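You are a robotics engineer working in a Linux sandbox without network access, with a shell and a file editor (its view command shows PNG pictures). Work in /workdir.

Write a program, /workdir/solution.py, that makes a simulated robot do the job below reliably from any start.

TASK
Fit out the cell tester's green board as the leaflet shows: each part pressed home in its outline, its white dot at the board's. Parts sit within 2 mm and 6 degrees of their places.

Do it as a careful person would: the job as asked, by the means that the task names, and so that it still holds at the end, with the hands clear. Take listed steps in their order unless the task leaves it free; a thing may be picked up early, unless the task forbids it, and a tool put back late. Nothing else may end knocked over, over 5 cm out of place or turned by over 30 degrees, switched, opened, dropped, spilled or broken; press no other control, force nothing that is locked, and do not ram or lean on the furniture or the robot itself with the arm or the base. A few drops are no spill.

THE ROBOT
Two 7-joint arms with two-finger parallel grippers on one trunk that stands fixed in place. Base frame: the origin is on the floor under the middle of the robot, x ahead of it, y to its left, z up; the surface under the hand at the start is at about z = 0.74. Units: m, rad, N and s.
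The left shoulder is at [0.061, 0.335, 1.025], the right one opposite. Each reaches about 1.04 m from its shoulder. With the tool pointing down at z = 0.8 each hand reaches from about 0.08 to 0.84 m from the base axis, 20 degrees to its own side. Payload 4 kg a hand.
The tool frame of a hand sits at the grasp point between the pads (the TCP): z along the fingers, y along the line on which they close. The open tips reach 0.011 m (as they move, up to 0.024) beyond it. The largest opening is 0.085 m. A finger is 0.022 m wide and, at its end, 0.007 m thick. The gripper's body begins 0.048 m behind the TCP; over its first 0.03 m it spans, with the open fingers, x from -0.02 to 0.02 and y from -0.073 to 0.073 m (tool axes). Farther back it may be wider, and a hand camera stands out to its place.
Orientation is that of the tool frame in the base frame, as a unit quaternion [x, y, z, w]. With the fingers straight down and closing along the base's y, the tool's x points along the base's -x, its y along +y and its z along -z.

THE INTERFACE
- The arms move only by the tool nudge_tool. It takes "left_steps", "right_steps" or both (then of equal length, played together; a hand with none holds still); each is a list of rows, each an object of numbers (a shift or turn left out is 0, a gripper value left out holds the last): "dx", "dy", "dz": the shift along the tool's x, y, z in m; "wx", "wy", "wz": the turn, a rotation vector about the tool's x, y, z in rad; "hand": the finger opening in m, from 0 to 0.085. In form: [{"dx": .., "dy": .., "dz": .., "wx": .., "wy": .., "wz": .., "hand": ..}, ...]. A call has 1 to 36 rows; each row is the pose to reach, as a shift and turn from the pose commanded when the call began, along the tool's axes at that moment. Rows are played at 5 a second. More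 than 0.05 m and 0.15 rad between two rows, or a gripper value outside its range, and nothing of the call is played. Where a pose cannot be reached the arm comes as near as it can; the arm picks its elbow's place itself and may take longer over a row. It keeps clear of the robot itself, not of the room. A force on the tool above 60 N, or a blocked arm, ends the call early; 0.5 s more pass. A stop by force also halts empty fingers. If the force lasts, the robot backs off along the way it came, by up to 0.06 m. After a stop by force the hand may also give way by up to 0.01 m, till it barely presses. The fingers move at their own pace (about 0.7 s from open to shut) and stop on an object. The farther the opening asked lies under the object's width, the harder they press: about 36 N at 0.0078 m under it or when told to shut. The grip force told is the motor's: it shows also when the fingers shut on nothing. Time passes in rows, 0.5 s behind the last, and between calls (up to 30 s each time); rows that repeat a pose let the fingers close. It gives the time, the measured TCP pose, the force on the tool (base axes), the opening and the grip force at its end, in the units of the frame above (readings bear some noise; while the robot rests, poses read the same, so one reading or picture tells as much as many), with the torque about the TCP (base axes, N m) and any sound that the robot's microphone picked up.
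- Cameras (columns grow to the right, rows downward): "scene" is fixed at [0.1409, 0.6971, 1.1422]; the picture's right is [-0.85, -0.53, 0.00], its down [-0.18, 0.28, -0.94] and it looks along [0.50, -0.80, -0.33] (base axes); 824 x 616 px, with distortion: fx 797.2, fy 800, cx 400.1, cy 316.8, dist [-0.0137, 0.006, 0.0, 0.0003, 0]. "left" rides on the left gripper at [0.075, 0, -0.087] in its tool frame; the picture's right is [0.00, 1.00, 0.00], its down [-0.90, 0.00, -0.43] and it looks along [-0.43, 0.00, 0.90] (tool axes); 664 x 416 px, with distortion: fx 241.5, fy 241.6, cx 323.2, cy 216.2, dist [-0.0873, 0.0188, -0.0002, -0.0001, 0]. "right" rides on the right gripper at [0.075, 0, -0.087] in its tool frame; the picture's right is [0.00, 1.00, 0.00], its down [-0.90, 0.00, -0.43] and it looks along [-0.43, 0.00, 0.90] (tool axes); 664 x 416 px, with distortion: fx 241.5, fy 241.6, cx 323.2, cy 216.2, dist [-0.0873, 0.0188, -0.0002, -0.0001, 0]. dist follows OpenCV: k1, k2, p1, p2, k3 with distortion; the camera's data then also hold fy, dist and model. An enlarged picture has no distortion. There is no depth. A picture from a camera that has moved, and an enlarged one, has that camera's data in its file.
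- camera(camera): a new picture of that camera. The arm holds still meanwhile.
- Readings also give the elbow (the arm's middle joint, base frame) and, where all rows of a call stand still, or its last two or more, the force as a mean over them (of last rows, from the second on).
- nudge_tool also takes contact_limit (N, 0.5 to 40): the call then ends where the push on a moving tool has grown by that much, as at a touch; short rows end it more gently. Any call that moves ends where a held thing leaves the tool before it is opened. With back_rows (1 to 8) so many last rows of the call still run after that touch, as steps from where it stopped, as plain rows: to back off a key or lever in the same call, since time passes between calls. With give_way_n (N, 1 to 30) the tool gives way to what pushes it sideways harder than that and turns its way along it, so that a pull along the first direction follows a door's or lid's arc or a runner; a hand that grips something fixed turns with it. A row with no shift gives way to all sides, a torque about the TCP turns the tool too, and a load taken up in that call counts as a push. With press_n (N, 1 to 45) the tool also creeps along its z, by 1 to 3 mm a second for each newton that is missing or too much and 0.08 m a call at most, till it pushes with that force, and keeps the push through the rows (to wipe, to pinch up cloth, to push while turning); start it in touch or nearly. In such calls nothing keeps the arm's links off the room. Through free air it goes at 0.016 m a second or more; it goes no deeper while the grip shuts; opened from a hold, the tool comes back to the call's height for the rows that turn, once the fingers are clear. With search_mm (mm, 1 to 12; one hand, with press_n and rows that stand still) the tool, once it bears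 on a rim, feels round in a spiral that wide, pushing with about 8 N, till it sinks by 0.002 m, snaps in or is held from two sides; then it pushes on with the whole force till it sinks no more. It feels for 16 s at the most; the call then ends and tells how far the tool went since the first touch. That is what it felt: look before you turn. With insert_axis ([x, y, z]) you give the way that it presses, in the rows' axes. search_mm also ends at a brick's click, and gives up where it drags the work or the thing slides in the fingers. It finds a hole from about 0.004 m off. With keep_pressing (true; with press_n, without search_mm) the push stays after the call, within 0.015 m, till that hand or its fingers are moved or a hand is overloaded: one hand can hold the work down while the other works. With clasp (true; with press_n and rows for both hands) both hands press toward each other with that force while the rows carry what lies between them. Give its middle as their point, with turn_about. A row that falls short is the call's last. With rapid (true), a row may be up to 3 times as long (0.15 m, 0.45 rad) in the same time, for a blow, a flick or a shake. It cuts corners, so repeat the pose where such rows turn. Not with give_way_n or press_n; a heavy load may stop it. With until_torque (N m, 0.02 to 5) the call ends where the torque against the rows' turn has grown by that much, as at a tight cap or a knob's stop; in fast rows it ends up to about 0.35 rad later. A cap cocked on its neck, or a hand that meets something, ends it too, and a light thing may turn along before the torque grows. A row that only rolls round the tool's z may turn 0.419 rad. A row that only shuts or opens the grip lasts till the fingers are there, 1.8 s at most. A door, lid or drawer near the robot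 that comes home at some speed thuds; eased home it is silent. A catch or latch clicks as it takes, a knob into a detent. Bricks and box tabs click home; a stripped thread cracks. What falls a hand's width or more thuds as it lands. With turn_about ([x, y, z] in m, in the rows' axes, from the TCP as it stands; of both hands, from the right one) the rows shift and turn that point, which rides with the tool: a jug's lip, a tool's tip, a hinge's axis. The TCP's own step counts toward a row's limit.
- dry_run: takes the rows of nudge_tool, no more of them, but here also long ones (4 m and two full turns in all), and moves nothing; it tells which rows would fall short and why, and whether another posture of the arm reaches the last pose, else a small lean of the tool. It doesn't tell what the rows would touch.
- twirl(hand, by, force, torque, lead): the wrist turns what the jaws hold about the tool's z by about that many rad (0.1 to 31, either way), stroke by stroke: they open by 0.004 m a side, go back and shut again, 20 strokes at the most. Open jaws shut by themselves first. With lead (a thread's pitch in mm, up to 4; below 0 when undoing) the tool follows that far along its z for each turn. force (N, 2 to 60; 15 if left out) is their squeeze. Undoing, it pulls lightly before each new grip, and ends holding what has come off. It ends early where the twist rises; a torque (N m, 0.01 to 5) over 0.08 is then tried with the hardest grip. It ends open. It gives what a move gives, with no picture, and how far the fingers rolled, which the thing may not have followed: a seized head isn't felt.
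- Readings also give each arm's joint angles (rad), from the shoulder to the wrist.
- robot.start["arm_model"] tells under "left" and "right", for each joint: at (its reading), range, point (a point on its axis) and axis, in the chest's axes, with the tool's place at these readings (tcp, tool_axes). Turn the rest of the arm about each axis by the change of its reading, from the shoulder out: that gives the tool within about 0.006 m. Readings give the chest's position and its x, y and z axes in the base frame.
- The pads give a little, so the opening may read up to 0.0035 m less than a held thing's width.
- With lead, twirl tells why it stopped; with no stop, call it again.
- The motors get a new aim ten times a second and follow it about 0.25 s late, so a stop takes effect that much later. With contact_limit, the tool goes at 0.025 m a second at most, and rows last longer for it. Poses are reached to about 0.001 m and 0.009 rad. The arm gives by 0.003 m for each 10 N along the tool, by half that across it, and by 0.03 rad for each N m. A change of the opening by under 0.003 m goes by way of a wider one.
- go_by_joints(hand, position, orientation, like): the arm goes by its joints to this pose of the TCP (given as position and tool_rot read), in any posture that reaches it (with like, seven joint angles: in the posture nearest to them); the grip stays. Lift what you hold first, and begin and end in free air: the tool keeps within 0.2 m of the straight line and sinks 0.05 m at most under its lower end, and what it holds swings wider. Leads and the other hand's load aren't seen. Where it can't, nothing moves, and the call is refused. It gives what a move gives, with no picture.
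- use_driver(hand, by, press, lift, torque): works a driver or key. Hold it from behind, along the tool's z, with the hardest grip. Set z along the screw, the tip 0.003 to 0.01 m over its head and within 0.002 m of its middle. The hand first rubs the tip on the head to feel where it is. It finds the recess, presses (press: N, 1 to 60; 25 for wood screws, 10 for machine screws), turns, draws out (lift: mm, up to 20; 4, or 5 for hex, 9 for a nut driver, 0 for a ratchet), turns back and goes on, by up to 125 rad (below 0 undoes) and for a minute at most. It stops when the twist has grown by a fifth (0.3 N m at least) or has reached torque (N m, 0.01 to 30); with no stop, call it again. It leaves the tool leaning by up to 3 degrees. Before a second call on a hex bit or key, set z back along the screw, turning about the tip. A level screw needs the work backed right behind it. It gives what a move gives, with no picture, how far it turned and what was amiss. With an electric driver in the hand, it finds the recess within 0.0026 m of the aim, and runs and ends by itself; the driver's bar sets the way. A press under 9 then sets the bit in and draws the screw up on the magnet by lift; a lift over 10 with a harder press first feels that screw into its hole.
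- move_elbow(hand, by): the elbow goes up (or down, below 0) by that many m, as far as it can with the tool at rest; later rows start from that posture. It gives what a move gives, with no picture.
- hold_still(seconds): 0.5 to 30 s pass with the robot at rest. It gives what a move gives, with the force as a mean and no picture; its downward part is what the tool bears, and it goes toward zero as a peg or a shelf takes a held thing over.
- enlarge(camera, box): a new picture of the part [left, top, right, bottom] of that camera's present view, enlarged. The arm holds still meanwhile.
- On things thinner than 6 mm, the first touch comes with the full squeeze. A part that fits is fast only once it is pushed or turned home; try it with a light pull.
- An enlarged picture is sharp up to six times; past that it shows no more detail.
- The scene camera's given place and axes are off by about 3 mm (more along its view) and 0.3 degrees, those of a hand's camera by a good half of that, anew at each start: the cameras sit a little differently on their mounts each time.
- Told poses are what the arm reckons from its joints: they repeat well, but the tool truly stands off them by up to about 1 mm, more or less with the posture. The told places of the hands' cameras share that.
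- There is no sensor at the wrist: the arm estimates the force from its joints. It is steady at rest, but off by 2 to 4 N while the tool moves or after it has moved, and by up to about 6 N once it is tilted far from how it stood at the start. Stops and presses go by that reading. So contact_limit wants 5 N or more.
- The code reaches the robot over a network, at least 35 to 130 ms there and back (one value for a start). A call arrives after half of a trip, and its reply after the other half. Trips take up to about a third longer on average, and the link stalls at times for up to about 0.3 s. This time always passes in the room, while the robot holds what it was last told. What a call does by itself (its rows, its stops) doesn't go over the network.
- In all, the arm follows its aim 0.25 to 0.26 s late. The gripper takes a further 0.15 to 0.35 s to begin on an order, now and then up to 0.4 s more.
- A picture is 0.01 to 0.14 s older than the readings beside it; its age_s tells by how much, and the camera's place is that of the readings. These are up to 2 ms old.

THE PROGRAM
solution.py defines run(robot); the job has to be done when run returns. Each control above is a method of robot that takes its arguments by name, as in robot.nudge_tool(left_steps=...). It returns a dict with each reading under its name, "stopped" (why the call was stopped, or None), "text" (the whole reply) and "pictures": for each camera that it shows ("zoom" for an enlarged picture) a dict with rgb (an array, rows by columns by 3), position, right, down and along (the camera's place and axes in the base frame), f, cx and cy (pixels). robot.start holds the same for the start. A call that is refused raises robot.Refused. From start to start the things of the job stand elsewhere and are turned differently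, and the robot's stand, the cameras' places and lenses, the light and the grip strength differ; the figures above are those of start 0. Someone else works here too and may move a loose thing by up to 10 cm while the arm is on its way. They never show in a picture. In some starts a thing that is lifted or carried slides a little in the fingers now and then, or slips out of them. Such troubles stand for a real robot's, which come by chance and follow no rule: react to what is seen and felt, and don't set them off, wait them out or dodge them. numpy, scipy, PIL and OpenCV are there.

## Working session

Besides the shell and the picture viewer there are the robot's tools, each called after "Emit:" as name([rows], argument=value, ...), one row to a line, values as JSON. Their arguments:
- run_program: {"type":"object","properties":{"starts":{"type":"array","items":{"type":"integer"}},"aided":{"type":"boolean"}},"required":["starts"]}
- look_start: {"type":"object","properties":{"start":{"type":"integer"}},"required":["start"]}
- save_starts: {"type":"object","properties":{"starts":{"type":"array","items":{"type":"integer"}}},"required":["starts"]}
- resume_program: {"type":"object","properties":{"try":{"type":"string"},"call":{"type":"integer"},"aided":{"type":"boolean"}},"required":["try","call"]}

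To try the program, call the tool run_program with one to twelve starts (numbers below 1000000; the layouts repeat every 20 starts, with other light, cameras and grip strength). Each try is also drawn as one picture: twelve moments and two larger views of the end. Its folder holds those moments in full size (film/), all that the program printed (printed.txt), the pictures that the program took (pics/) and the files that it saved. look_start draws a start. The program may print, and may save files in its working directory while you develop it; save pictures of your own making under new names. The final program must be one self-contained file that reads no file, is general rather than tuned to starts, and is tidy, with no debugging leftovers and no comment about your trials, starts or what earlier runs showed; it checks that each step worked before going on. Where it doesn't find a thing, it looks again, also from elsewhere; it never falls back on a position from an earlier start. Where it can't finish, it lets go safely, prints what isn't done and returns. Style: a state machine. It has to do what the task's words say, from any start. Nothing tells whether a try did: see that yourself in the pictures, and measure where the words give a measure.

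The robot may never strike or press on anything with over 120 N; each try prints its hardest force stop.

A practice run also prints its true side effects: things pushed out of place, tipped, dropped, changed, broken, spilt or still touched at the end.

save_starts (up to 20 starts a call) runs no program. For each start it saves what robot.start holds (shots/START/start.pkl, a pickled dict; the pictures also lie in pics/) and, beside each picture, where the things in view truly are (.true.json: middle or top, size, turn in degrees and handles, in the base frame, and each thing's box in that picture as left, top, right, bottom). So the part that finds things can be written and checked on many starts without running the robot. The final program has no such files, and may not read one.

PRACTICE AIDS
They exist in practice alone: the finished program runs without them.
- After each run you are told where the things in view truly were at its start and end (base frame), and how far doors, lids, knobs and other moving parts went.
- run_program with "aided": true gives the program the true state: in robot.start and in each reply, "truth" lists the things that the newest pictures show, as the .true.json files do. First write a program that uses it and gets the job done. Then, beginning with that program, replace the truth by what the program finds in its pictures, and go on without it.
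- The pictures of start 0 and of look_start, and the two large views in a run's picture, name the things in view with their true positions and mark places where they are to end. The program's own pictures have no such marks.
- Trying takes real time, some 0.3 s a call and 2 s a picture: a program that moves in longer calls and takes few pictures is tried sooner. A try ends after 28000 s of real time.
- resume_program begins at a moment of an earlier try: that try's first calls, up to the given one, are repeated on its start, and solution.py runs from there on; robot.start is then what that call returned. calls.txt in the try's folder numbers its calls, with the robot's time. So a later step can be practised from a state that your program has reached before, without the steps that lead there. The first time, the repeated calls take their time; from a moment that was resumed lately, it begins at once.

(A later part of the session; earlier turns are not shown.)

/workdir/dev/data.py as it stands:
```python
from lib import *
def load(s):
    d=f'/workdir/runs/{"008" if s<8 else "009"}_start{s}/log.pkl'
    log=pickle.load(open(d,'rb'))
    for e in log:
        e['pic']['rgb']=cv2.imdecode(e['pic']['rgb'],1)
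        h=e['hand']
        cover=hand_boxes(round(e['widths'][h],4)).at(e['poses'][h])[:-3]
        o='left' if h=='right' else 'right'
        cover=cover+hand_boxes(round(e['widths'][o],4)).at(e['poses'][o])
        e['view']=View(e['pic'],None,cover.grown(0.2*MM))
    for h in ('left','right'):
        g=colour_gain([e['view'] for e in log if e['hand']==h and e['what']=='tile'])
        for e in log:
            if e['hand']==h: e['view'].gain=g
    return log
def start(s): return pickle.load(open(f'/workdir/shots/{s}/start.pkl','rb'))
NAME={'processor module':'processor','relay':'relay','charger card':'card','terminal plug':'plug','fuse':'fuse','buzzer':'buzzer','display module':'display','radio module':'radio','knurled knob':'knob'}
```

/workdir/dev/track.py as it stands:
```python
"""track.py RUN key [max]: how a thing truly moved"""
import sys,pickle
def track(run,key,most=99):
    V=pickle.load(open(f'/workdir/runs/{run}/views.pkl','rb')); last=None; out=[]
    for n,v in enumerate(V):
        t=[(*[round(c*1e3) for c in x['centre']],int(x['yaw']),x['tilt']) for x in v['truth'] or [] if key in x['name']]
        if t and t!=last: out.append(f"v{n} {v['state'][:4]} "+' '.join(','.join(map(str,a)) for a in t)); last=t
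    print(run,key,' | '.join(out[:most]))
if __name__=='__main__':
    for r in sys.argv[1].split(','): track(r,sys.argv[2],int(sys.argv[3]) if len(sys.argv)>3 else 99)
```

View /workdir/v/s.png

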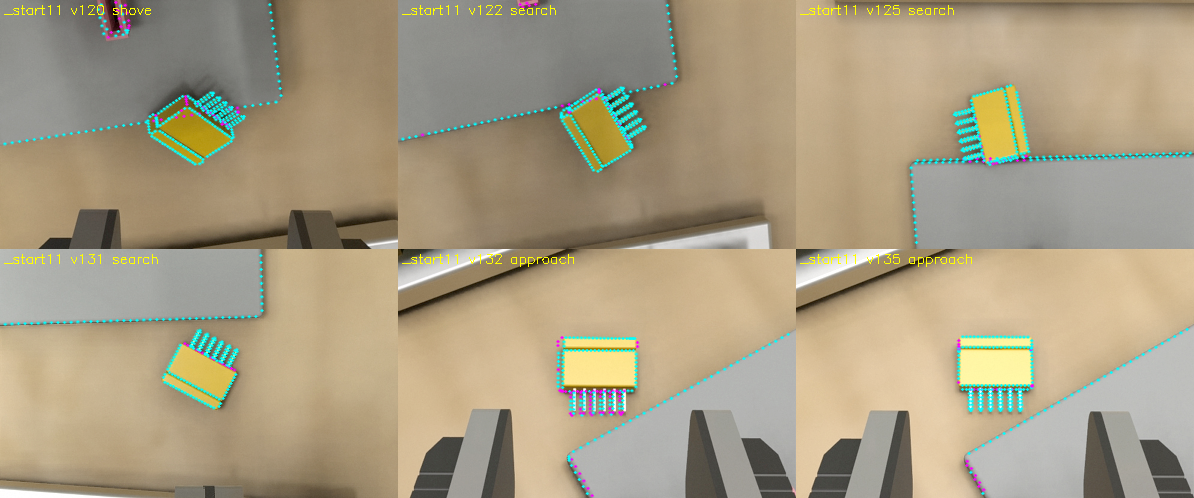

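```bash
cd /workdir && cat src/30_kit.py src/45_search.py
```

```text
class Kind:
    """A kind of part. Its origin is the middle of the face that seats, its pins point along -z.

    grips lists, for each way of pinching it, the closing axis (0 for x, 1 for y, None for any way
    across a round body), the width, and the face that the pads touch (half length, foot, top).
    rests lists the directions that may point up while it lies on the table.
    """

    def __init__(self, name, colour, shape, grips, rows, symmetry=1, flat=None):
        self.name, self.colour, self.shape, self.grips = name, colour, shape, grips
        self.rows = rows
        self.symmetry = symmetry
        self.round = grips[0][0] is None
        self.rests = [EZ] if len(rows) != 1 or self.round else [EY, -EY]
        if name == "relay" or self.round:
            self.rests += [EX, -EX, EY, -EY]
        self.boxes = shape.solid + shape.blades
        self.corners = self.boxes.corners().reshape(-1, 3)
        self.middle = (self.corners.min(0) + self.corners.max(0)) / 2
        self.radius = np.linalg.norm(self.corners - self.middle, axis=1).max()
        self.top = self.corners[:, 2].max()
        self.flat = np.array([0, 0, self.top]) if flat is None else np.array(flat) * MM

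    def angle(self, a, b):
        """The angle between two poses, less what the part's symmetry hides."""
        between = a[:3, :3].T @ b[:3, :3]
        across = between[0, 0] + between[1, 1]
        across = {0: 1 + between[2, 2], 1: across, 2: abs(across)}[self.symmetry]
        return math.acos(np.clip((across + between[2, 2] - 1) / 2, -1, 1))

    def likeness(self, pose):
        """In how many turns about its own axis the part looks the same from above; 0 stands for all."""
        if self.name == "relay" and pose[2, 2] < 0.6:
            return 2
        return 0 if self.round else self.symmetry

    def twin(self, pose, like, symmetry=None):
        """Of the poses that look the same as this one, the nearest to another."""
        count = self.symmetry if symmetry is None else symmetry
        between = pose[:3, :3].T @ like[:3, :3]
        angle = math.atan2(between[1, 0] - between[0, 1], between[0, 0] + between[1, 1])
        if count:
            angle = round(angle * count / (2 * math.pi)) * 2 * math.pi / count
        return pose @ frame(turn(angle * EZ))


def pin_rows(count, spacing=None):
    return [(count, 0.0)] if spacing is None else [(count, -spacing / 2), (count, spacing / 2)]


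def module(name, colour, size, rows, dot, fittings, flat):
    shape, foot, top = Shape().box((0, 0, 2.45), (*size, 1.6), colour), 2.45, 4.05
    for count, y in rows:
        shape.box((0, y, 0), (count * 2.54, 2.5, foot), "black").pins(count, y)
        for x in (np.arange(count) - (count - 1) / 2) * 2.54:
            shape.dot((x, y, top), 1.8)
    shape.dot((*dot, top), 3.6)
    for x, fitting, tint, radius in fittings:
        shape.box((x, 0, top), fitting, tint, radius, foot=False)
    grips = [(0, size[0], size[1] / 2, foot, top), (1, size[1], size[0] / 2, foot, top)]
    return Kind(name, colour, shape, grips, rows, flat=flat)


def make_kinds():
    card = Shape().box((0, 0, 2.6), (26, 1.6, 19.4), "red", 0.2).box((0, 0, 0), (20.3, 2.5, 2.6), "black").pins(8, 0)
    for side in (-1, 1):
        card.box((-5 * side, 1.4 * side, 9.5), (7, 1.2, 7), "black", 0.3).box((7 * side, 1.4 * side, 12), (5, 1.2, 6), "brown", 0.3)
    relay = Shape().box((0, 0, 0), (19, 15.55, 15.55), "orange", 0.8).pins(5, -5).pins(5, 5).dot((-6.85, 5, 15.55), 3.5)
    plug = Shape().box((0, 0, 0), (20, 13, 14), "green", 0.9).pins(6, 0).dot((-7.3, 4.1, 14), 3.5)
    for x in (-5, 0, 5):
        plug.panel((x, -6.5, 5.95), 1.67 * EX, 2.03 * EZ, -1, "black").dot((x, -0.95, 14), 3.7, "metal")
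    fuse = Shape().box((0, 0, 0), (19, 4.5, 10.2), "yellow", 0.5).box((0, 0, 10), (19, 6, 3), "yellow", 0.5).pins(6, 0)
    buzzer = Shape(0.7).drum((0, 0, 0), 14, 9.3, "black").drum((0, 0, 9.3), 12.8, 0.7, "black")
    buzzer.dot((0, 0, 10), 2.45, "metal").pins(3, 0)
    knob = Shape().drum((0, 0, 0), 19.7, 15, "grey").dot((0, 0, 16), 18, "grey").dot((0, 0, 0), 6.6, "black", -1)
    knob.solid += Boxes.between(((-6, -6, 15), (6, 6, 15.9)))
    kinds = [
        module("processor", "blue", (52, 27), pin_rows(18, 22.86), (-23.1, 8.1),
               [(8, (18.4, 16, 3), "metal", 0.3), (-23, (6.2, 9, 3.2), "metal", 1.2), (-10, (5, 5, 0.8), "black", 0.2)],
               (3, 0, 7.05)),
        module("radio", "purple", (30, 20), pin_rows(8, 15.24), (-12, 4.5),
               [(10, (3.6, 9.4, 1.9), "metal", 0.9), (1, (5.8, 5.8, 1), "black", 0.2)], (0, 0, 5.5)),
        module("display", "black", (42, 30), pin_rows(7, 25.4), (-18.1, 9.55),
               [(3, (33.7, 21.1, 2.05), "black", 0.3)], (0, 0, 6.1)),
        Kind("card", "red", card, [(0, 26, 0.8, 2.6, 22), (1, 4, 9, 9.5, 18)], pin_rows(8), 2),
        Kind("relay", "orange", relay, [(0, 19, 7, 0.8, 14.7), (1, 15.5, 8.7, 0.8, 14.7)], pin_rows(5, 10)),
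        Kind("plug", "green", plug, [(0, 20, 5.6, 0.9, 13.1), (1, 13, 9.1, 0.9, 13.1)], pin_rows(6)),
        Kind("fuse", "yellow", fuse, [(0, 19, 2, 0.5, 12.5), (1, 6, 9, 10.3, 12.7)], pin_rows(6), 2),
        Kind("buzzer", "black", buzzer, [(None, 14, 0.5, 0, 9.3)], pin_rows(3), 2),
        Kind("knob", "grey", knob, [(None, 20, 0.8, 0, 15)], [], 0),
    ]
    return {kind.name: kind for kind in kinds}


KINDS = make_kinds()

# The leaflet's places in the order of its steps, in mm from the middle of the green board.
# The board's x runs along its title; its white dots lie towards -x and +y, like those of the parts.
LEAFLET = [
    ("processor", -62, -6),
    ("radio", 0, -6), ("display", 66, -6),
    ("card", -90, 46), ("card", -52, 46), ("card", -14, 46), ("card", 24, 46),
    ("relay", 60, 44), ("relay", 94, 44),
    ("plug", -88, -54), ("plug", -48, -54),
    ("knob", 84, -54), ("buzzer", 40, -54), ("fuse", -4, -54),
]
OUTLINES = {"processor": (52, 27), "radio": (30, 20), "display": (42, 30), "card": (26, 7), "relay": (19, 15.5),
            "plug": (20, 13), "knob": (20, 20), "buzzer": (14, 14), "fuse": (19, 7)}
SOCKET_HEIGHT = 8.0
SHAFT_TOP = 16.4
BOARD_HEIGHT = 21.6 * MM
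TRAY_HEIGHT = 6 * MM
TRAY_SPOTS = [(-66, 58), (8, 58), (72, 58), (-66, 0), (8, 0), (-40, -52), (48, -52)]
TRAY_KINDS = [["processor", "relay", "card", "card", "plug", "fuse", "buzzer"],
              ["display", "radio", "relay", "card", "card", "plug", "knob"]]


def add_sockets(shape, kind, x, y, colour):
    for count, offset in kind.rows:
        shape.box((x, y + offset, 0), (count * 2.54 + 3, 5.3, SOCKET_HEIGHT), colour)
        shape.panel((x, y + offset, SOCKET_HEIGHT), (count * 1.27 + 0.5) * EX, 1.7 * EY, 0)


def make_board():
    board = Shape(1.5).panel((0, 0, 0), 109.8 * EX, 74.9 * EY, 0)
    for name, x, y in LEAFLET:
        width, depth = OUTLINES[name]
        board.panel((x, y, 0), (width / 2 + 1.82) * EX, (depth / 2 + 1.82) * EY, LINE, corner=1.5)
        if KINDS[name].symmetry == 1:
            board.dot((x - width / 2 - 2.05, y + depth / 2 + 5.05, 0), 4.45)
        add_sockets(board, KINDS[name], x, y, "black")
        if name == "knob":
            board.box((x, y, 0), (11.8, 11.8, 7), "metal").drum((x, y, 7), 5.9, SHAFT_TOP - 7.8, "metal")
    board.solid += Boxes.between(((-110, -75, -1.6), (110, 75, -0.05)), ((-118, -83, -21.6), (118, 83, -9.6)))
    return board


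def make_tray(names):
    tray = Shape(2.0).box((0, 0, -6), (220, 190, 6), "grey", 0.5)
    for name, (x, y) in zip(names, TRAY_SPOTS):
        add_sockets(tray, KINDS[name], x, y, "pink")
        if name == "knob":
            tray.drum((x, y, 0), 5.5, 7, "pink")
    return tray


BOARD = make_board()
TRAYS = [make_tray(names) for names in TRAY_KINDS]


# ---------------------------------------------------------------- recognising parts

EDGE_WORTH = 1.6
EDGE_PAR = 0.4

Sighting = collections.namedtuple("Sighting", "pose evidence edges colour")


def axes_along(z, x=(0.37, 0.48, 0.8)):
    """Axes with the given z, and with x as near to the given one as can be."""
    z = unit(z)
    y = unit(np.cross(z, x))
    return np.stack([np.cross(y, z), y, z], 1)


def judge(kind, pose, view, others=None):
    """How well a pose explains a picture: the sum of its evidence, and its share of edges and of colour."""
    rows, lengths, marks = agreement(kind.shape, pose, view, others)
    points, colours, areas = kind.shape.surface(apply(inverse(pose), view.eye))
    points = apply(pose, points)
    pixels = view.project(points)[0]
    seen = view.inside(pixels) & ~(view.cover if others is None else view.cover + others).hide(points, view.eye)
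    if not len(rows) or not seen.any():
        return -math.inf, 0.0, 0.0
    likeness = np.zeros(len(points))
    for colour in set(colours[seen]):
        chosen = seen & (colours == colour)
        likeness[chosen] = sample(view.likeness(colour), pixels[chosen])
    weights = areas * seen * np.where(colours == "white", 2, colours != "brown")
    par = np.where(np.isin(colours, ["grey", "metal", "gold"]), 0.85, 0.5)
    evidence = weights @ (likeness - par) + EDGE_WORTH * lengths @ (marks - EDGE_PAR)
    return evidence, lengths @ marks / lengths.sum(), weights @ likeness / max(weights.sum(), 1e-6)


class Gallery:
    """How a kind of part looks from all sides, as coarse templates of colours and edges."""

    REACH, PLAY, SLANTS, DISTANCE = 16, 6, 6, 0.2

    def __init__(self, kind, sides=200, rolls=48):
        self.kind = kind
        self.cell = kind.radius / (self.REACH - 2.5)
        self.colours = sorted({kind.colour, "black", "white"} & set(kind.shape.colours))
        width = 2 * self.REACH + 1
        heights = 1 - (np.arange(sides) + 0.5) * 2 / sides
        bearings = np.arange(sides) * math.pi * (3 - math.sqrt(5))
        eyes = np.stack([np.cos(bearings), np.sin(bearings), 0 * heights], 1) * np.sqrt(1 - heights ** 2)[:, None] + heights[:, None] * EZ
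        if kind.symmetry == 0:
            eyes = [turn(EY * angle) @ EZ for angle in np.linspace(0.03, math.pi - 0.03, 19)]
        spins = np.exp(2j * math.pi * np.arange(rolls) / rolls)[:, None]
        blocks, rotations = [], []
        for eye in eyes:
            camera = frame(axes_along(-eye), kind.middle + self.DISTANCE * eye)
            _, edge, across, _ = kind.shape.outline(camera[:3, 3])
            skin, colours, areas = kind.shape.surface(camera[:3, 3])
            kept = np.isin(colours, self.colours)
            local = apply(inverse(camera), np.vstack([edge, skin[kept]]))
            flat = (local[:, 0] + 1j * local[:, 1]) * self.DISTANCE / local[:, 2] / self.cell * spins
            slant = np.angle(across @ camera[:3, :2] @ (1, 1j) * spins) / math.pi * self.SLANTS
            layer = self.SLANTS + np.searchsorted(self.colours, colours[kept])
            layer = np.hstack([np.round(slant) % self.SLANTS, np.broadcast_to(layer, (rolls, len(layer)))])
            cells = (layer * width + np.round(flat.imag) + self.REACH) * width + np.round(flat.real) + self.REACH
            lengths = np.minimum(kind.shape.step, self.cell / MM / crowding(local[:len(edge), :2], self.cell))
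            weights = np.concatenate([EDGE_WORTH * lengths, (areas * np.where(colours == "white", 2, 1))[kept]]).astype(np.float32)
            blocks.append(sparse.csr_matrix(
                (np.tile(weights, rolls), (np.repeat(np.arange(rolls), len(weights)), cells.ravel().astype(int))),
                shape=(rolls, (self.SLANTS + len(self.colours)) * width ** 2)))
            rotations.append(turn(np.angle(spins) * EZ) @ camera[:3, :3].T)
        self.templates, self.rotations = sparse.vstack(blocks, "csr"), np.concatenate(rotations)

    def layers(self, view, patch):
        """The evidence for edges and colours on a grid that faces the camera."""
        fine = 3
        steps = (np.arange(fine * (2 * (self.REACH + self.PLAY) + 1)) - fine * (self.REACH + self.PLAY) - 1) * self.cell / fine
        points = apply(patch, np.stack([*np.meshgrid(steps, steps), np.zeros((len(steps),) * 2)], 2))
        pixels = view.project(points)[0]
        picture = cv2.GaussianBlur(sample(view.rgb, pixels).astype(np.float32), (0, 0), 0.8)
        du, dv = (cv2.Sobel(picture, -1, *order, scale=0.16) for order in ((1, 0), (0, 1)))
        level = cv2.GaussianBlur(picture.max(2), (0, 0), 3) + 25
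        layers = []
        for angle in np.arange(self.SLANTS) * math.pi / self.SLANTS:
            c, s = math.cos(angle), math.sin(angle)
            strength = np.maximum(np.linalg.norm(c * du + s * dv, axis=2) - np.linalg.norm(c * dv - s * du, axis=2), 0) / level
            layers.append(cv2.GaussianBlur(cv2.dilate(strength ** 2 / (strength ** 2 + 0.05 ** 2), np.ones((2, 2))), (0, 0), 1.5) - 0.3)
        for colour in self.colours:
            layers.append(cv2.blur(sample(view.likeness(colour), pixels), (fine, fine)) - {"grey": 0.85, "white": 0.35}.get(colour, 0.5))
        points, pixels = points[1::fine, 1::fine], pixels[1::fine, 1::fine]
        seen = view.inside(pixels) & ~view.cover.hide(points.reshape(-1, 3), view.eye).reshape(pixels.shape[:2])
        return np.stack(layers)[:, 1::fine, 1::fine] * seen

    def guesses(self, view, point, count):
        """The best distinct poses with their middles near a point: some that rest on a face, and some free ones."""
        patch = frame(axes_along(point - view.eye), point)
        play = 2 * self.PLAY + 1
        windows = np.lib.stride_tricks.sliding_window_view(self.layers(view, patch), (play, play), (1, 2))
        scores = self.templates @ windows.reshape(-1, play ** 2).astype(np.float32)
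        rotations = patch[:3, :3] @ self.rotations
        resting = abs(rotations[:, 2]).max(1) > math.cos(0.22)
        found = []
        for level, limit in ((True, count), (False, 2 * count)):
            for row in np.argsort(-np.where(resting == level, scores.max(1), -np.inf))[:40 * count]:
                v, u = np.array(divmod(scores[row].argmax(), play)) - self.PLAY
                rotation = levelled(rotations[row]) if level else rotations[row]
                pose = frame(rotation, apply(patch, (u * self.cell, v * self.cell, 0)) - rotation @ self.kind.middle)
                if len(found) < limit and all(self.kind.angle(pose, other) > 0.3 for other in found):
                    found.append(pose)
        return found


gallery = functools.lru_cache(2)(Gallery)


def levelled(rotation):
    """The nearest orientation that has one of its axes upright."""
    k = abs(rotation[2]).argmax()
    return turn(swing(rotation[:, k] * np.sign(rotation[2, k]), EZ)) @ rotation


def refine(kind, pose, view, reaches, tilt=0.15, others=None):
    """Fits a pose that is known only roughly, but for its distance from the camera."""
    middle = apply(pose, kind.middle)
    sight = axes_along(middle - view.eye)
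    hold = stiffness((0.01, 0.01, 0.02 * tilt), (tilt, tilt, 0.2), sight)
    return fit(kind.shape, pose, [view], reaches, hold, others=others, about=middle)


def variants(kind, pose, view):
    """Poses that may be mistaken for this one: turned over, or tilted a little to the camera."""
    body = kind.shape.solid.poses[0, :3, 3]
    middle = apply(pose, body)
    *across, sight = axes_along(middle - view.eye, pose[:3, 0]).T
    facing = -sight * np.sign(-sight @ pose[:3, 2])
    spins = [*(math.pi * pose[:3, :3].T), *(sign * 0.14 * axis for axis in across for sign in (-1, 1)),
             2 * swing(pose[:3, 2], facing), turn_vector(levelled(pose[:3, :3]) @ pose[:3, :3].T)]
    if kind.name == "relay":
        spins += [math.pi / 2 * pose[:3, 2], -math.pi / 2 * pose[:3, 2]]
    return [turned(pose, spin, middle) for spin in spins]


def recognise(kind, view, point, others=None):
    """Poses in which a loose part near a point may lie, the best first, each with its judgement."""
    def ranked(poses, *stages):
        found = []
        for pose in poses:
            for reaches, tilt in stages:
                pose = refine(kind, pose, view, reaches, tilt, others)
            evidence, edges, colour = judge(kind, pose, view, others)
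            unusual = int(pose[2, 2] < -0.5) + int(abs(pose[2, :3]).max() < math.cos(0.1))
            found.append(Sighting(pose, evidence - 0.3 * kind.radius / MM * unusual, edges, colour))
        return sorted(found, key=lambda sighting: -sighting.evidence)

    rough = ((max(1.8, 0.1 * kind.radius / MM), 1.4), 0.02), ((1.2, 0.8), 0.15)
    near, fine = ((1.0, 0.8), 0.02), ((0.8, 0.5, 0.4), 0.15)
    found = ranked([sighting.pose for sighting in ranked(gallery(kind).guesses(view, point, 5), *rough)[:4]], fine)
    for _ in range(3):
        best = found[0]
        if best.edges < 0.3:
            break
        poses = variants(kind, best.pose, view)
        found += ranked(poses, near, fine) + ranked(poses if best.edges < 0.7 else [], *rough, fine)
        found.sort(key=lambda sighting: -sighting.evidence)
        if found[0].evidence < best.evidence + 0.05 * abs(best.evidence):
            break
    return found


def likeliest(kind, poses, view, others=None):
    return max((Sighting(pose, *judge(kind, pose, view, others)) for pose in poses), key=lambda sighting: sighting.evidence)


def dot_evidence(kind, pose, view):
    """How much better a pose explains a picture than the same pose with its dot at the other end."""
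    return judge(kind, pose, view)[0] - judge(kind, pose @ HALF_TURN, view)[0]


def right_way_round(kind, pose, view):
    """A pose, turned by half a turn where the picture clearly shows the part's dot at the other end."""
    return pose @ HALF_TURN if kind.symmetry == 1 and dot_evidence(kind, pose, view) < -10 else pose


def located(kind, pose, view):
    """A part whose pose is known but for a few mm across the line of sight."""
    hold, middle = stiffness((0.002, 0.002, 0.0005), 0.005, view.pose[:3, :3]), apply(pose, kind.middle)
    starts = [shifted(pose, view.pose[:3, :2] @ step * MM) for step in itertools.product((-2.5, 0, 2.5), repeat=2)]
    return likeliest(kind, [fit(kind.shape, start, [view], (2, 1.4, 1, 0.6, 0.4), hold, pose, about=middle) for start in starts], view)


def pin_bearing(kind, pose, view):
    """How a round part with three pins in a row is turned, from a picture of its underside.

    At the right turn the picture looks alike at the three pins' places. Gives None where it does at none.
    """
    pose = refine(kind, located(kind, pose, view).pose, view, (1.2, 1.2), 0.005)
    rgb = cv2.GaussianBlur(view.rgb.astype(np.float32), (0, 0), 0.8)
    width = 2 * round(0.7 * MM * view.f / view.project(pose[:3, 3])[1]) + 1
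    gold = cv2.morphologyEx(rgb[..., 0] - rgb[..., 2], cv2.MORPH_TOPHAT, cv2.getStructuringElement(cv2.MORPH_ELLIPSE, (width, width)))
    axes = axes_along(pose[:3, 3] - view.eye, pose[:3, 2] + 0.01 * pose[:3, 0])[:, :2]
    grid = np.stack(np.meshgrid(np.arange(-1.1, 6 * pose[:3, 2] @ axes[:, 0] + 1.1, 0.08), np.arange(-1.1, 1.11, 0.08)), 2)
    patch = apply(pose, -6 * MM * EZ) + grid.reshape(-1, 2) @ axes.T * MM
    poses, matches = [pose @ frame(turn(angle * DEG * EZ)) for angle in np.arange(0, 180, 0.5)], []
    for spun in poses:
        strips = np.array([sample(gold, view.project(patch + k * 2.54 * MM * spun[:3, 0])[0]) for k in (-1, 0, 1)])
        strips = unit(strips - strips.mean(1, keepdims=True))
        matches.append((strips * np.roll(strips, 1, 0)).sum() / 3)
    return poses[np.argmax(matches)] if max(matches) > 0.45 else None


def standing_card(view, holder, others):
    """Poses in which a card may stand in a holder, each with its judgement."""
    kind, found = KINDS["card"], []
    hold = stiffness((0.003, 0.003, 0.0002), (0.06, 0.003, 0.03), holder[:3, :3])
    for x, y, tilt in itertools.product((-3, 0, 3), (-1.5, 1.5), (-0.06, 0, 0.06)):
        start = holder @ frame(turn(tilt * EX), (x * MM, y * MM, 0))
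        pose = fit(kind.shape, start, [view], (2.5, 1.5, 1, 0.6, 0.4), hold, holder, others)
        found.append(Sighting(pose, *judge(kind, pose, view, others)))
    return found
```

```bash
cd /workdir/dev && awk '$1>=264 && $1<=292' ../runs/017_start3/log.txt | cut -c1-160 | head -20; grep -n "display" ../runs/017_start3/log.txt | head -3; cat t8.py
```

```text
 269.7 #215     v44 tray [0.5 -0.6 -0.0] 0.1 > [598.7 -398.4]
 269.7 #215     v44 sight display ev 19 e 0.27 c 0.65 at [700.5 -362.9 747.4] tilt 93 2.4s
 269.7 #215     now False [685.4 -354.1 751.8] tilt 8 0.84
 269.7 #215 SEARCH display2
 277.8 #222     v46 tray [-0.5 0.4 0.0] 0.1 > [598.4 -398.2]
 277.8 #222     v46 sight display ev 828 e 0.90 c 0.98 at [685.1 -354.2 754.2] tilt 8 1.4s
 277.8 #222 APPROACH display2
 277.8 #222     plan r Seating 0.5 x0@[0 0 -1] 0.1s
 282.6 #226     v47 tray [0.5 -0.4 -0.0] 0.1 > [598.7 -398.5]
 282.6 #226     v47 sight display ev 22 e 0.26 c 0.66 at [699.2 -362.2 745.4] tilt 92 1.2s
 282.6 #226     now False [684.9 -354.1 751.8] tilt 8 0.90
 282.6 #226 SEARCH display2
 290.5 #234     v49 tray [-0.4 -0.0 0.0] 0.1 > [598.4 -398.7]
 290.5 #234     v49 sight display ev 825 e 0.90 c 0.97 at [685.1 -354.5 754.3] tilt 9 1.5s
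 290.5 #234 APPROACH display2
 290.5 #234     plan r Seating 0.7 x0@[0 0 -1] 0.1s
7:  81.4 #52     v17 sight display ev 842 e 0.84 c 1.00 at [685.3 -353.9 753.9] tilt 8 2.2s
90: 263.9 #211 APPROACH display2
93: 269.7 #215     v44 sight display ev 19 e 0.27 c 0.65 at [700.5 -362.9 747.4] tilt 93 2.4s
from data import *
import time
class R:
    def __init__(s,st): s.start=st
D={**pickle.load(open('v/w0.pkl','rb')),**pickle.load(open('v/w10.pkl','rb'))}
def build(s):
    b,tr,lp,lh,parts=D[s]; W=World(b); W.trays=[(TRAYS[i],p) for i,p in tr]; W.leaflet=Boxes(lp,lh); W.parts=[Part(KINDS[n],P) for n,P in parts]
    W.trays=[(t,frame(levelled(p[:3,:3]),(*p[:2,3],W.level+TRAY_HEIGHT))) for t,p in W.trays]
    for p in W.parts: p.pose=W.rested(p.kind,p.pose,p.middle+0.22*EZ)
    return W,Link(R(start(s)))
def desc(g,k):
    T=g.poses[0]; ax='x' if abs(T[0,1])>0.9 else 'y' if abs(T[1,1])>0.9 else 'r'
    return f'{ax}{np.degrees(np.arccos(-T[2,2])):.0f}'
def chain(W,L,part,slot):
    o=''; slot.rests=0
    for k in range(4):
        t=time.time(); cl=part.pose[2,:3] if abs(part.pose[2,2])<0.99 else EX
        p=Planner(W,L,part,slot,cl).from_table(); star=''
        if isinstance(p.way,Shove): return o+f' shove{p.cost:.1f} {p.way.stroke*1e3} h{(apply(p.way.start,tip_reach(0)*EZ)[2]-W.level)*1e3:.1f} {time.time()-t:.1f}s',1,0
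        if not np.isfinite(p.cost): o+=' FAIL'; break
        o+=f' {p.arm.name[0]}{type(p.way).__name__[0]}{p.cost:.1f}{star}'+desc(p.grasp,part.kind)
        if isinstance(p.way,Handover): o+='>'+desc(p.way.grasp,part.kind)
        if time.time()-t>6: o+=f'({time.time()-t:.0f}s)'
        if not isinstance(p.way,Resting): break
        part.pose=p.way.pose; slot.rests+=1
    return o,k,p.cost
if __name__=='__main__':
  print({k:len(all_grasps(v)) for k,v in KINDS.items()})
  for s in map(int,sys.argv[1].split(',')):
    W,L=build(s); out=[]; t0=time.time()
    for slot in W.slots:
        c=W.loose(slot.kind)
        if not c: out.append(slot.kind.name+' none'); continue
        part=max(c,key=lambda p:p.pose[1,3])
        o,k,c=chain(W,L,part,slot)
        part.pose=W.seats(slot)[0]; part.seated=True; slot.part=part
        if k or c>4 or '-a' in sys.argv: out.append(slot.kind.name[:4]+o)
    print(s,f'{time.time()-t0:.0f}s',' | '.join(out),flush=True)
```

```bash
cd /workdir/dev && python3 show.py 017_start3 44,46,47 -c 3 -s 0.7 && cp ../v/s.png ../v/s1.png && python3 show.py 017_start3 44,46,47 -n -c 3 -s 0.7 && python3 -c "
import cv2,numpy as np
cv2.imwrite('../v/s.png',np.vstack([cv2.imread('../v/s1.png'),cv2.imread('../v/s.png')]))"; cat ../src/40_view.py
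```

```text
# ---------------------------------------------------------------- pictures and pose fitting

# Hue and its tolerance in degrees, and the least saturation, once the colour cast is taken out.
PAINTS = {"red": (3, 7, 0.42), "orange": (21, 7.5, 0.5), "yellow": (47, 9, 0.62), "green": (108, 28, 0.27),
          "board": (135, 30, 0.22), "blue": (218, 16, 0.28), "purple": (266, 18, 0.2), "pink": (351, 8, 0.25)}


def ramp(values, middle, half_width):
    return np.clip(0.5 + (values - middle) / (2 * half_width), 0, 1)


def colour_gain(views):
    """The gain for each colour channel that makes the greys of these pictures neutral."""
    colours = np.concatenate([cv2.blur(view.rgb, (4, 4))[::4, ::4].reshape(-1, 3) for view in views]).astype(float)
    colours = colours[(colours.min(1) > 40) & (colours.max(1) < 245)]
    casts, cast = np.log(colours / colours[:, 1:2]), np.array([0.04, 0, -0.04])
    for radius in (0.18, 0.12, 0.08, 0.06):
        grey = np.linalg.norm(casts - cast, axis=1) < radius
        cast = np.median(casts[grey], 0) if grey.any() else cast
    return np.exp(-cast)


class View:
    """A picture without distortion, where it was taken from, and the boxes that may hide things in it."""

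    def __init__(self, picture, pose=None, cover=None, gain=1.0):
        u, _, v = np.linalg.svd(np.stack([picture["right"], picture["down"], picture["along"]], 1))
        self.pose = frame(u @ v, picture["position"]) if pose is None else pose
        self.f, self.centre = picture["f"], np.array([picture["cx"], picture["cy"]])
        self.rgb = np.asarray(picture["rgb"], np.uint8)
        self.cover = Boxes() if cover is None else cover
        self.gain = gain

    @property
    def eye(self):
        return self.pose[:3, 3]

    def project(self, points):
        local = apply(inverse(self.pose), points)
        depth = np.maximum(local[..., 2], 1e-4)
        return self.centre + self.f * local[..., :2] / depth[..., None], depth

    def rays(self, pixels):
        flat = (np.asarray(pixels, float) - self.centre) / self.f
        return np.concatenate([flat, np.ones_like(flat[..., :1])], -1) @ self.pose[:3, :3].T

    def on_level(self, pixels, z):
        rays = self.rays(pixels)
        return self.eye + rays * (z - self.eye[2]) / np.minimum(rays[..., 2:], -1e-3)

    def inside(self, pixels, margin=3):
        return ((pixels > margin) & (pixels < np.array(self.rgb.shape[1::-1]) - 1 - margin)).all(-1)

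    @functools.lru_cache(14)
    def slopes(self, blur):
        """Colour slopes along columns and rows, and the brightness that they are measured against."""
        smooth = cv2.GaussianBlur(self.rgb.astype(np.float32), (0, 0), blur)
        scale = math.hypot(blur, 1.0) / 8
        return (cv2.Sobel(smooth, -1, 1, 0, scale=scale), cv2.Sobel(smooth, -1, 0, 1, scale=scale),
                cv2.GaussianBlur(smooth.max(2), (0, 0), 2 + blur) + 25)

    @functools.lru_cache(14)
    def likeness(self, colour):
        """For each pixel, how much it looks like a colour (0 to 1)."""
        smooth = cv2.GaussianBlur(self.rgb.astype(np.float32), (0, 0), 0.8)
        if colour == "orange":
            smooth[..., 0] *= 1 + 0.15 * ramp(smooth[..., 0], 246, 5)
        hue, saturation, value = cv2.split(cv2.cvtColor(smooth * np.float32(self.gain), cv2.COLOR_RGB2HSV))
        if colour in PAINTS:
            middle, tolerance, least = PAINTS[colour]
            found = ramp(-abs((hue - middle + 180) % 360 - 180), -tolerance, 3)
            found = found * ramp(saturation, least, 0.07) * ramp(value, 22, 8)
        elif colour == "black":
            found = ramp(-value / np.percentile(value[::4, ::4], 70), -0.52, 0.15) * ramp(-saturation * value, -30, 10)
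        elif colour == "white":
            found = ramp(value / np.percentile(value[::4, ::4], 50), 0.75, 0.2) * ramp(-saturation, -0.33, 0.1)
        elif colour in ("grey", "metal"):
            found = ramp(-saturation, -0.36, 0.1)
        else:
            found = ramp(-abs(hue - 40), -22, 6) * ramp(saturation * value, 14, 6)
        return found.astype(np.float32)


def sample(image, pixels):
    grid = np.asarray(pixels, np.float32)
    flat = grid.ndim == 2
    found = cv2.remap(image, grid[:, None] if flat else grid, None, cv2.INTER_LINEAR, borderMode=cv2.BORDER_REPLICATE)
    return found[:, 0] if flat else found


def match_edges(shape, pose, view, reach, others=None):
    """Looks across each visible edge of the model for an edge in the picture.

    Gives the model's rows, their places, the directions in which the picture measures them,
    how far off the found edges lie in those directions, and how clear they are (0 to 1).
    """
    rows, points, across, _ = shape.outline(apply(inverse(pose), view.eye))
    points, across = apply(pose, points), across @ pose[:3, :3].T
    pixels, depth = view.project(points)
    kept = view.inside(pixels) & ((shape.edges[rows, 15] == 0) | (reach < 1.1 * MM))
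    kept[kept] = ~(view.cover if others is None else view.cover + others).hide(points[kept], view.eye)
    rows, points, across, pixels, depth = (a[kept] for a in (rows, points, across, pixels, depth))
    if not len(rows):
        return rows, points, points, depth, depth
    tangent = unit(view.project(points + 1e-4 * shape.edges[rows, 3:6] @ pose[:3, :3].T)[0] - pixels)
    normal = tangent[:, ::-1] * (1, -1)
    normal *= np.sign(((view.project(points + 1e-4 * across)[0] - pixels) * normal).sum(1))[:, None]

    size = depth / view.f
    span = max(2.5, reach / np.median(size))
    steps = np.linspace(-span, span, 2 * min(12, math.ceil(span / 0.7)) + 1)
    by_column, by_row, level = view.slopes(1.0 if span < 10 else 2.0)
    grid = pixels[:, None] + steps[:, None] * normal[:, None]
    du, dv = sample(by_column, grid), sample(by_row, grid)
    slope = du * normal[:, None, :1] + dv * normal[:, None, 1:]
    aslant = np.linalg.norm(du * tangent[:, None, :1] + dv * tangent[:, None, 1:], axis=2)
    contrast = shape.edges[rows, 14:15]
    height = np.where(contrast != 0, np.maximum(-contrast * slope.sum(2), 0) / math.sqrt(3), np.linalg.norm(slope, axis=2))
    line = contrast[:, 0] == LINE
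    height[line] = np.maximum(-np.gradient(slope[line].sum(2), steps, axis=1), 0)
    strength = np.maximum(height - aslant, 0) / sample(level, grid)
    clarity = strength ** 2 / (strength ** 2 + 0.035 ** 2)
    peak = np.zeros(height.shape, bool)
    peak[:, 1:-1] = (height[:, 1:-1] > height[:, :-2]) & (height[:, 1:-1] >= height[:, 2:])
    merit = peak * clarity * np.exp(-(steps / span) ** 2)
    n, k = np.arange(len(rows)), np.clip(merit.argmax(1), 1, len(steps) - 2)
    before, top, after = height[n, k - 1], height[n, k], height[n, k + 1]
    fine = np.clip(0.5 * (after - before) / np.maximum(2 * top - before - after, 1e-6), -0.5, 0.5)
    offset = (steps[k] + fine * (steps[1] - steps[0])) * size
    flat = (pixels - view.centre) / view.f
    direction = np.column_stack([normal, -(normal * flat).sum(1)]) @ view.pose[:3, :3].T
    return rows, points, direction, offset, (peak * clarity)[n, k]


def stiffness(shift, tilt, axes=None):
    """How firmly a prior holds a pose, from its spreads along and about the given axes."""
    axes = np.eye(3) if axes is None else axes
    matrix = np.zeros((6, 6))
    for k, spread in ((0, shift), (3, tilt)):
        matrix[k:k + 3, k:k + 3] = axes @ np.diag(1 / (np.ones(3) * spread) ** 2) @ axes.T
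    return matrix


EDGE_SPREAD = 0.25 * MM
FREE = stiffness(0.01, 0.3)


def fit(shape, pose, views, reaches=(2.5, 1.5, 1.0, 0.6, 0.4), hold=FREE, prior=None, others=None, about=None):
    """Moves a model till its edges lie on those of the pictures; hold ties it to the prior pose."""
    prior = pose if prior is None else prior
    pivot = np.zeros(3) if about is None else apply(inverse(pose), about)
    for reach in reaches:
        found = [match_edges(shape, pose, view, reach * MM, others) for view in views]
        _, points, direction, offset, clarity = (np.concatenate(column) for column in zip(*found))
        centre = apply(pose, pivot)
        jacobian = np.hstack([direction, np.cross(points - centre, direction)])
        pull = np.concatenate([apply(prior, pivot) - centre, turn_vector(prior[:3, :3] @ pose[:3, :3].T)])
        step = np.zeros(6)
        for scale in (0.6, 0.4, 0.25, 0.2):
            weight = clarity / (1 + ((offset - jacobian @ step) / (scale * reach * MM)) ** 2) / EDGE_SPREAD ** 2
            step = np.linalg.solve(jacobian.T @ (weight[:, None] * jacobian) + hold,
                                   jacobian.T @ (weight * offset) + hold @ pull)
        pose = shifted(turned(pose, step[3:], centre), step[:3])
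    return pose


def crowding(places, size):
    """For each point of a plane, how many share its square of this size."""
    _, square, counts = np.unique(np.round(places / size) @ (1, 1j), return_inverse=True, return_counts=True)
    return counts[square]


def agreement(shape, pose, view, others=None):
    """For each visible edge point, its row, the length of edge that it stands for in mm, and how well
    an edge of the picture lies on it (0 to 1)."""
    rows, points, _, offset, clarity = match_edges(shape, pose, view, 0.5 * MM, others)
    size = view.project(pose[:3, 3])[1] / view.f
    lengths = shape.step / crowding(view.project(points)[0] * size, shape.step * MM)
    return rows, lengths, clarity * np.exp(-0.5 * (offset / math.hypot(0.2 * MM, 0.7 * size)) ** 2)
```

View /workdir/v/s.png

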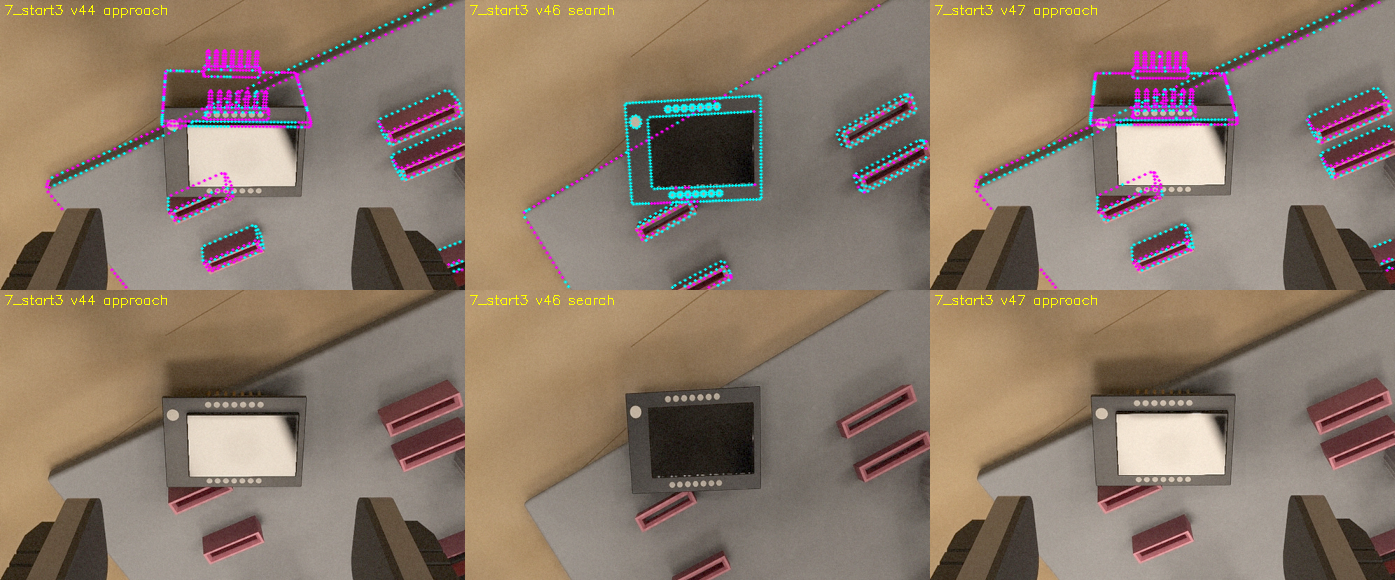

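```bash
cd /workdir && awk '$1>=612 && $1<=680' runs/017_start4/log.txt | cut -c1-190 | head -24; echo; awk '$1>=798 && $1<=860' runs/017_start4/log.txt | cut -c1-290 | head -20; echo; awk '$1>=1000 && $1<=1050' runs/017_start4/log.txt | cut -c1-290 | head -14; cd dev; python3 track.py 017_start4 relay 12; python3 track.py 017_start4 terminal 22
```

```text
 612.2 #474     v69 board [-0.2 -0.2 0.1][-0.1 0.1 0.0] 0.86
 612.2 #474     v68 seen card -0.6
 612.2 #474 APPROACH relay7
 612.2 #474     plan r Seating 2.7 x15@[-0 -10 4] 0.4s
 620.0 #479     v70 tray [-7.2 1.4 -0.0] 0.3 > [659.0 300.3]
 620.0 #479     v70 sight relay ev 283 e 0.93 c 0.94 at [552.6 299.4 751.0] tilt 1 1.7s
 620.0 #479     now True [552.5 299.4 751.1] tilt 1 0.92
 620.0 #479 PICK relay7
 623.9 #481     settle [0.4 0.1 0.4] -> [0.3 0.1 0.4] 0.3deg 1 calls
 626.0 #482     nudge r {'contact_limit': 9.0} pos [536.3 294.5 771.7] F [-2.4 -1.1 1.8] w 32.8  
 629.0 #485     nudge r {'contact_limit': 9.0} pos [537.8 294.9 773.7] F [-2.6 -0.4 -0.7] w 32.8  
 631.3 #487     settle [-0.4 -0.4 -1.5] -> [0.6 0.1 0.2] 0.4deg 5 calls
 635.4 #490 !!! Trouble the relay was not gripped
 635.4 #490 RECOVER relay7
 639.7 #494 APPROACH relay7
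 639.7 #494     plan r Seating 2.7 y30@[0 -0 8] 0.4s
 652.5 #500     v71 tray [1.5 -1.0 -0.0] 0.0 > [660.5 299.3]
 652.5 #500     v71 sight relay ev -150 e 0.20 c 0.15 at [559.5 302.0 754.7] tilt 143 0.8s
 652.5 #500     now False [552.5 299.4 751.1] tilt 1 0.20
 652.5 #500 SEARCH relay7
 667.6 #510     v73 sight relay ev 161 e 0.88 c 0.85 at [498.6 339.0 748.7] tilt 2 0.6s
 667.6 #510 APPROACH relay7
 667.6 #510     plan r Seating 2.5 y30@[0 -0 8] 0.3s
 679.6 #517     v74 sight relay ev 243 e 0.90 c 0.94 at [498.6 338.9 750.7] tilt 1 0.7s

 798.3 #619     v85 board [0.1 -0.2 0.5][-0.1 0.1 -0.1] 0.91
 798.3 #619     v84 seen relay -0.1
 798.3 #619 APPROACH plug9
 798.3 #619     plan l Handover 3.9 x75@[-0 -2 -7] > x15@[-0 -0 9] 1.1s
 812.3 #626     v86 sight plug ev 252 e 0.85 c 0.95 at [697.5 275.1 752.8] tilt 89 1.0s
 812.3 #626     now True [697.5 275.1 752.8] tilt 90 0.86
 812.3 #626 PICK plug9
 824.5 #637     settle [-0.7 -0.3 0.9] -> [0.8 0.9 0.3] 0.2deg 10 calls
 826.3 #638     nudge l {'contact_limit': 9.0} pos [697.3 271.1 774.7] F [0.5 0.2 1.0] w 34.7  
 829.4 #641     nudge l {'contact_limit': 9.0} pos [697.9 270.3 775.2] F [0.5 0.6 0.4] w 34.7  
 830.5 #642     settle [-0.2 0.6 -0.1] -> [0.3 -0.1 0.3] 0.4deg 4 calls
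 835.5 #645     nudge l {} pos [697.5 270.0 826.4] F [0.4 0.4 -0.1] w 0.0 stopped in row 3 (left hand): the held thing left the tool; the commanded pose is now the measured one 
 836.6 #646 !!! Trouble the plug did not come up
 836.6 #646 RECOVER plug9
 837.4 #647     nudge l {} pos [697.5 269.9 826.4] F [0.1 0.9 -0.3] w 0.0 stopped in row 1 (left hand): the held thing left the tool; the commanded pose is now the measured one 
 840.5 #650 SEARCH plug9
 849.0 #659     v88 sight plug ev 267 e 0.92 c 1.00 at [696.4 246.9 751.9] tilt 91 0.5s
 849.0 #659 APPROACH plug9
 849.0 #659     plan l Handover 4.9 x105@[0 1 -2] > x15@[0 13 6] 1.3s
 856.0 #664     v89 sight plug ev 284 e 0.91 c 0.91 at [696.1 246.7 752.7] tilt 90 0.7s

1004.3 #785 INSPECT plug10
1005.4 #787     v102 hold d [-0.2 0.0 0.3] [-0.0 2.3 -0.1] e 0.88 c 0.73  free
1005.4 #787     plan l Seating 0.6 x2@[-0 1 9] 0.0s
1005.4 #787 ALIGN plug10
1014.0 #791     nudge l {} pos [567.5 92.0 857.5] F [0.9 -1.0 -0.1] w 0.0 stopped in row 11 (left hand): the held thing left the tool; the commanded pose is now the measured one 
1016.3 #793 !!! Trouble the left arm was held up on its way
1016.3 #793 RECOVER plug10
1019.1 #796 SEARCH plug10
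1026.7 #804     v104 sight plug ev 199 e 0.67 c 1.00 at [568.8 121.3 748.3] tilt 89 0.7s
1026.7 #804 APPROACH plug10
1026.7 #804     plan l Handover 4.0 x75@[0 0 -6] > x15@[-0 -0 9] 2.5s
1034.3 #808     v105 sight plug ev 233 e 0.89 c 0.85 at [569.7 120.7 746.2] tilt 92 0.6s
1034.3 #808     now True [569.7 120.9 747.1] tilt 92 0.89
1034.3 #808 PICK plug10
017_start4 relay v0 surv 553,299,751,-74,0 640,-388,751,-79,0 | v71 appr 499,339,751,-75,0 640,-388,751,-79,0 | v75 insp 498,339,803,-74,0 640,-388,751,-79,0 | v76 alig 744,-30,787,-90,1 640,-388,751,-79,0 | v78 veri 744,-30,775,-89,0 640,-388,751,-79,0 | v81 insp 744,-30,775,-89,0 641,-389,803,-79,0 | v82 alig 744,-30,775,-89,0 746,-64,787,-90,1 | v83 alig 744,-30,775,-89,0 746,-64,787,-90,0 | v84 veri 744,-30,775,-89,0 744,-64,775,-90,0 | v138 veri 744,-30,775,-90,0 744,-64,775,-90,0
017_start4 terminal v0 surv 697,274,752,178,90 589,-245,752,70,90 | v87 sear 696,247,752,178,90 589,-245,752,70,90 | v90 insp 696,247,805,178,90 589,-245,752,70,90 | v91 hand 510,80,811,179,60 589,-245,752,70,90 | v94 alig 647,117,786,-90,1 589,-245,752,70,90 | v96 veri 646,118,774,-90,0 589,-245,752,70,90 | v99 insp 646,118,774,-90,0 589,-244,804,70,90 | v100 hand 646,118,774,-90,0 510,80,809,0,45 | v101 hand 646,118,774,-90,0 510,80,810,0,45 | v102 insp 646,118,774,-90,0 510,80,809,0,45 | v103 sear 646,118,774,-90,0 569,121,746,-13,90 | v106 insp 646,118,774,-90,0 569,121,799,-13,90 | v107 hand 646,118,774,-90,0 510,79,810,1,30 | v110 alig 646,118,774,-90,0 646,78,788,-90,2 | v112 veri 646,118,774,-90,0 646,78,774,-91,0
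```

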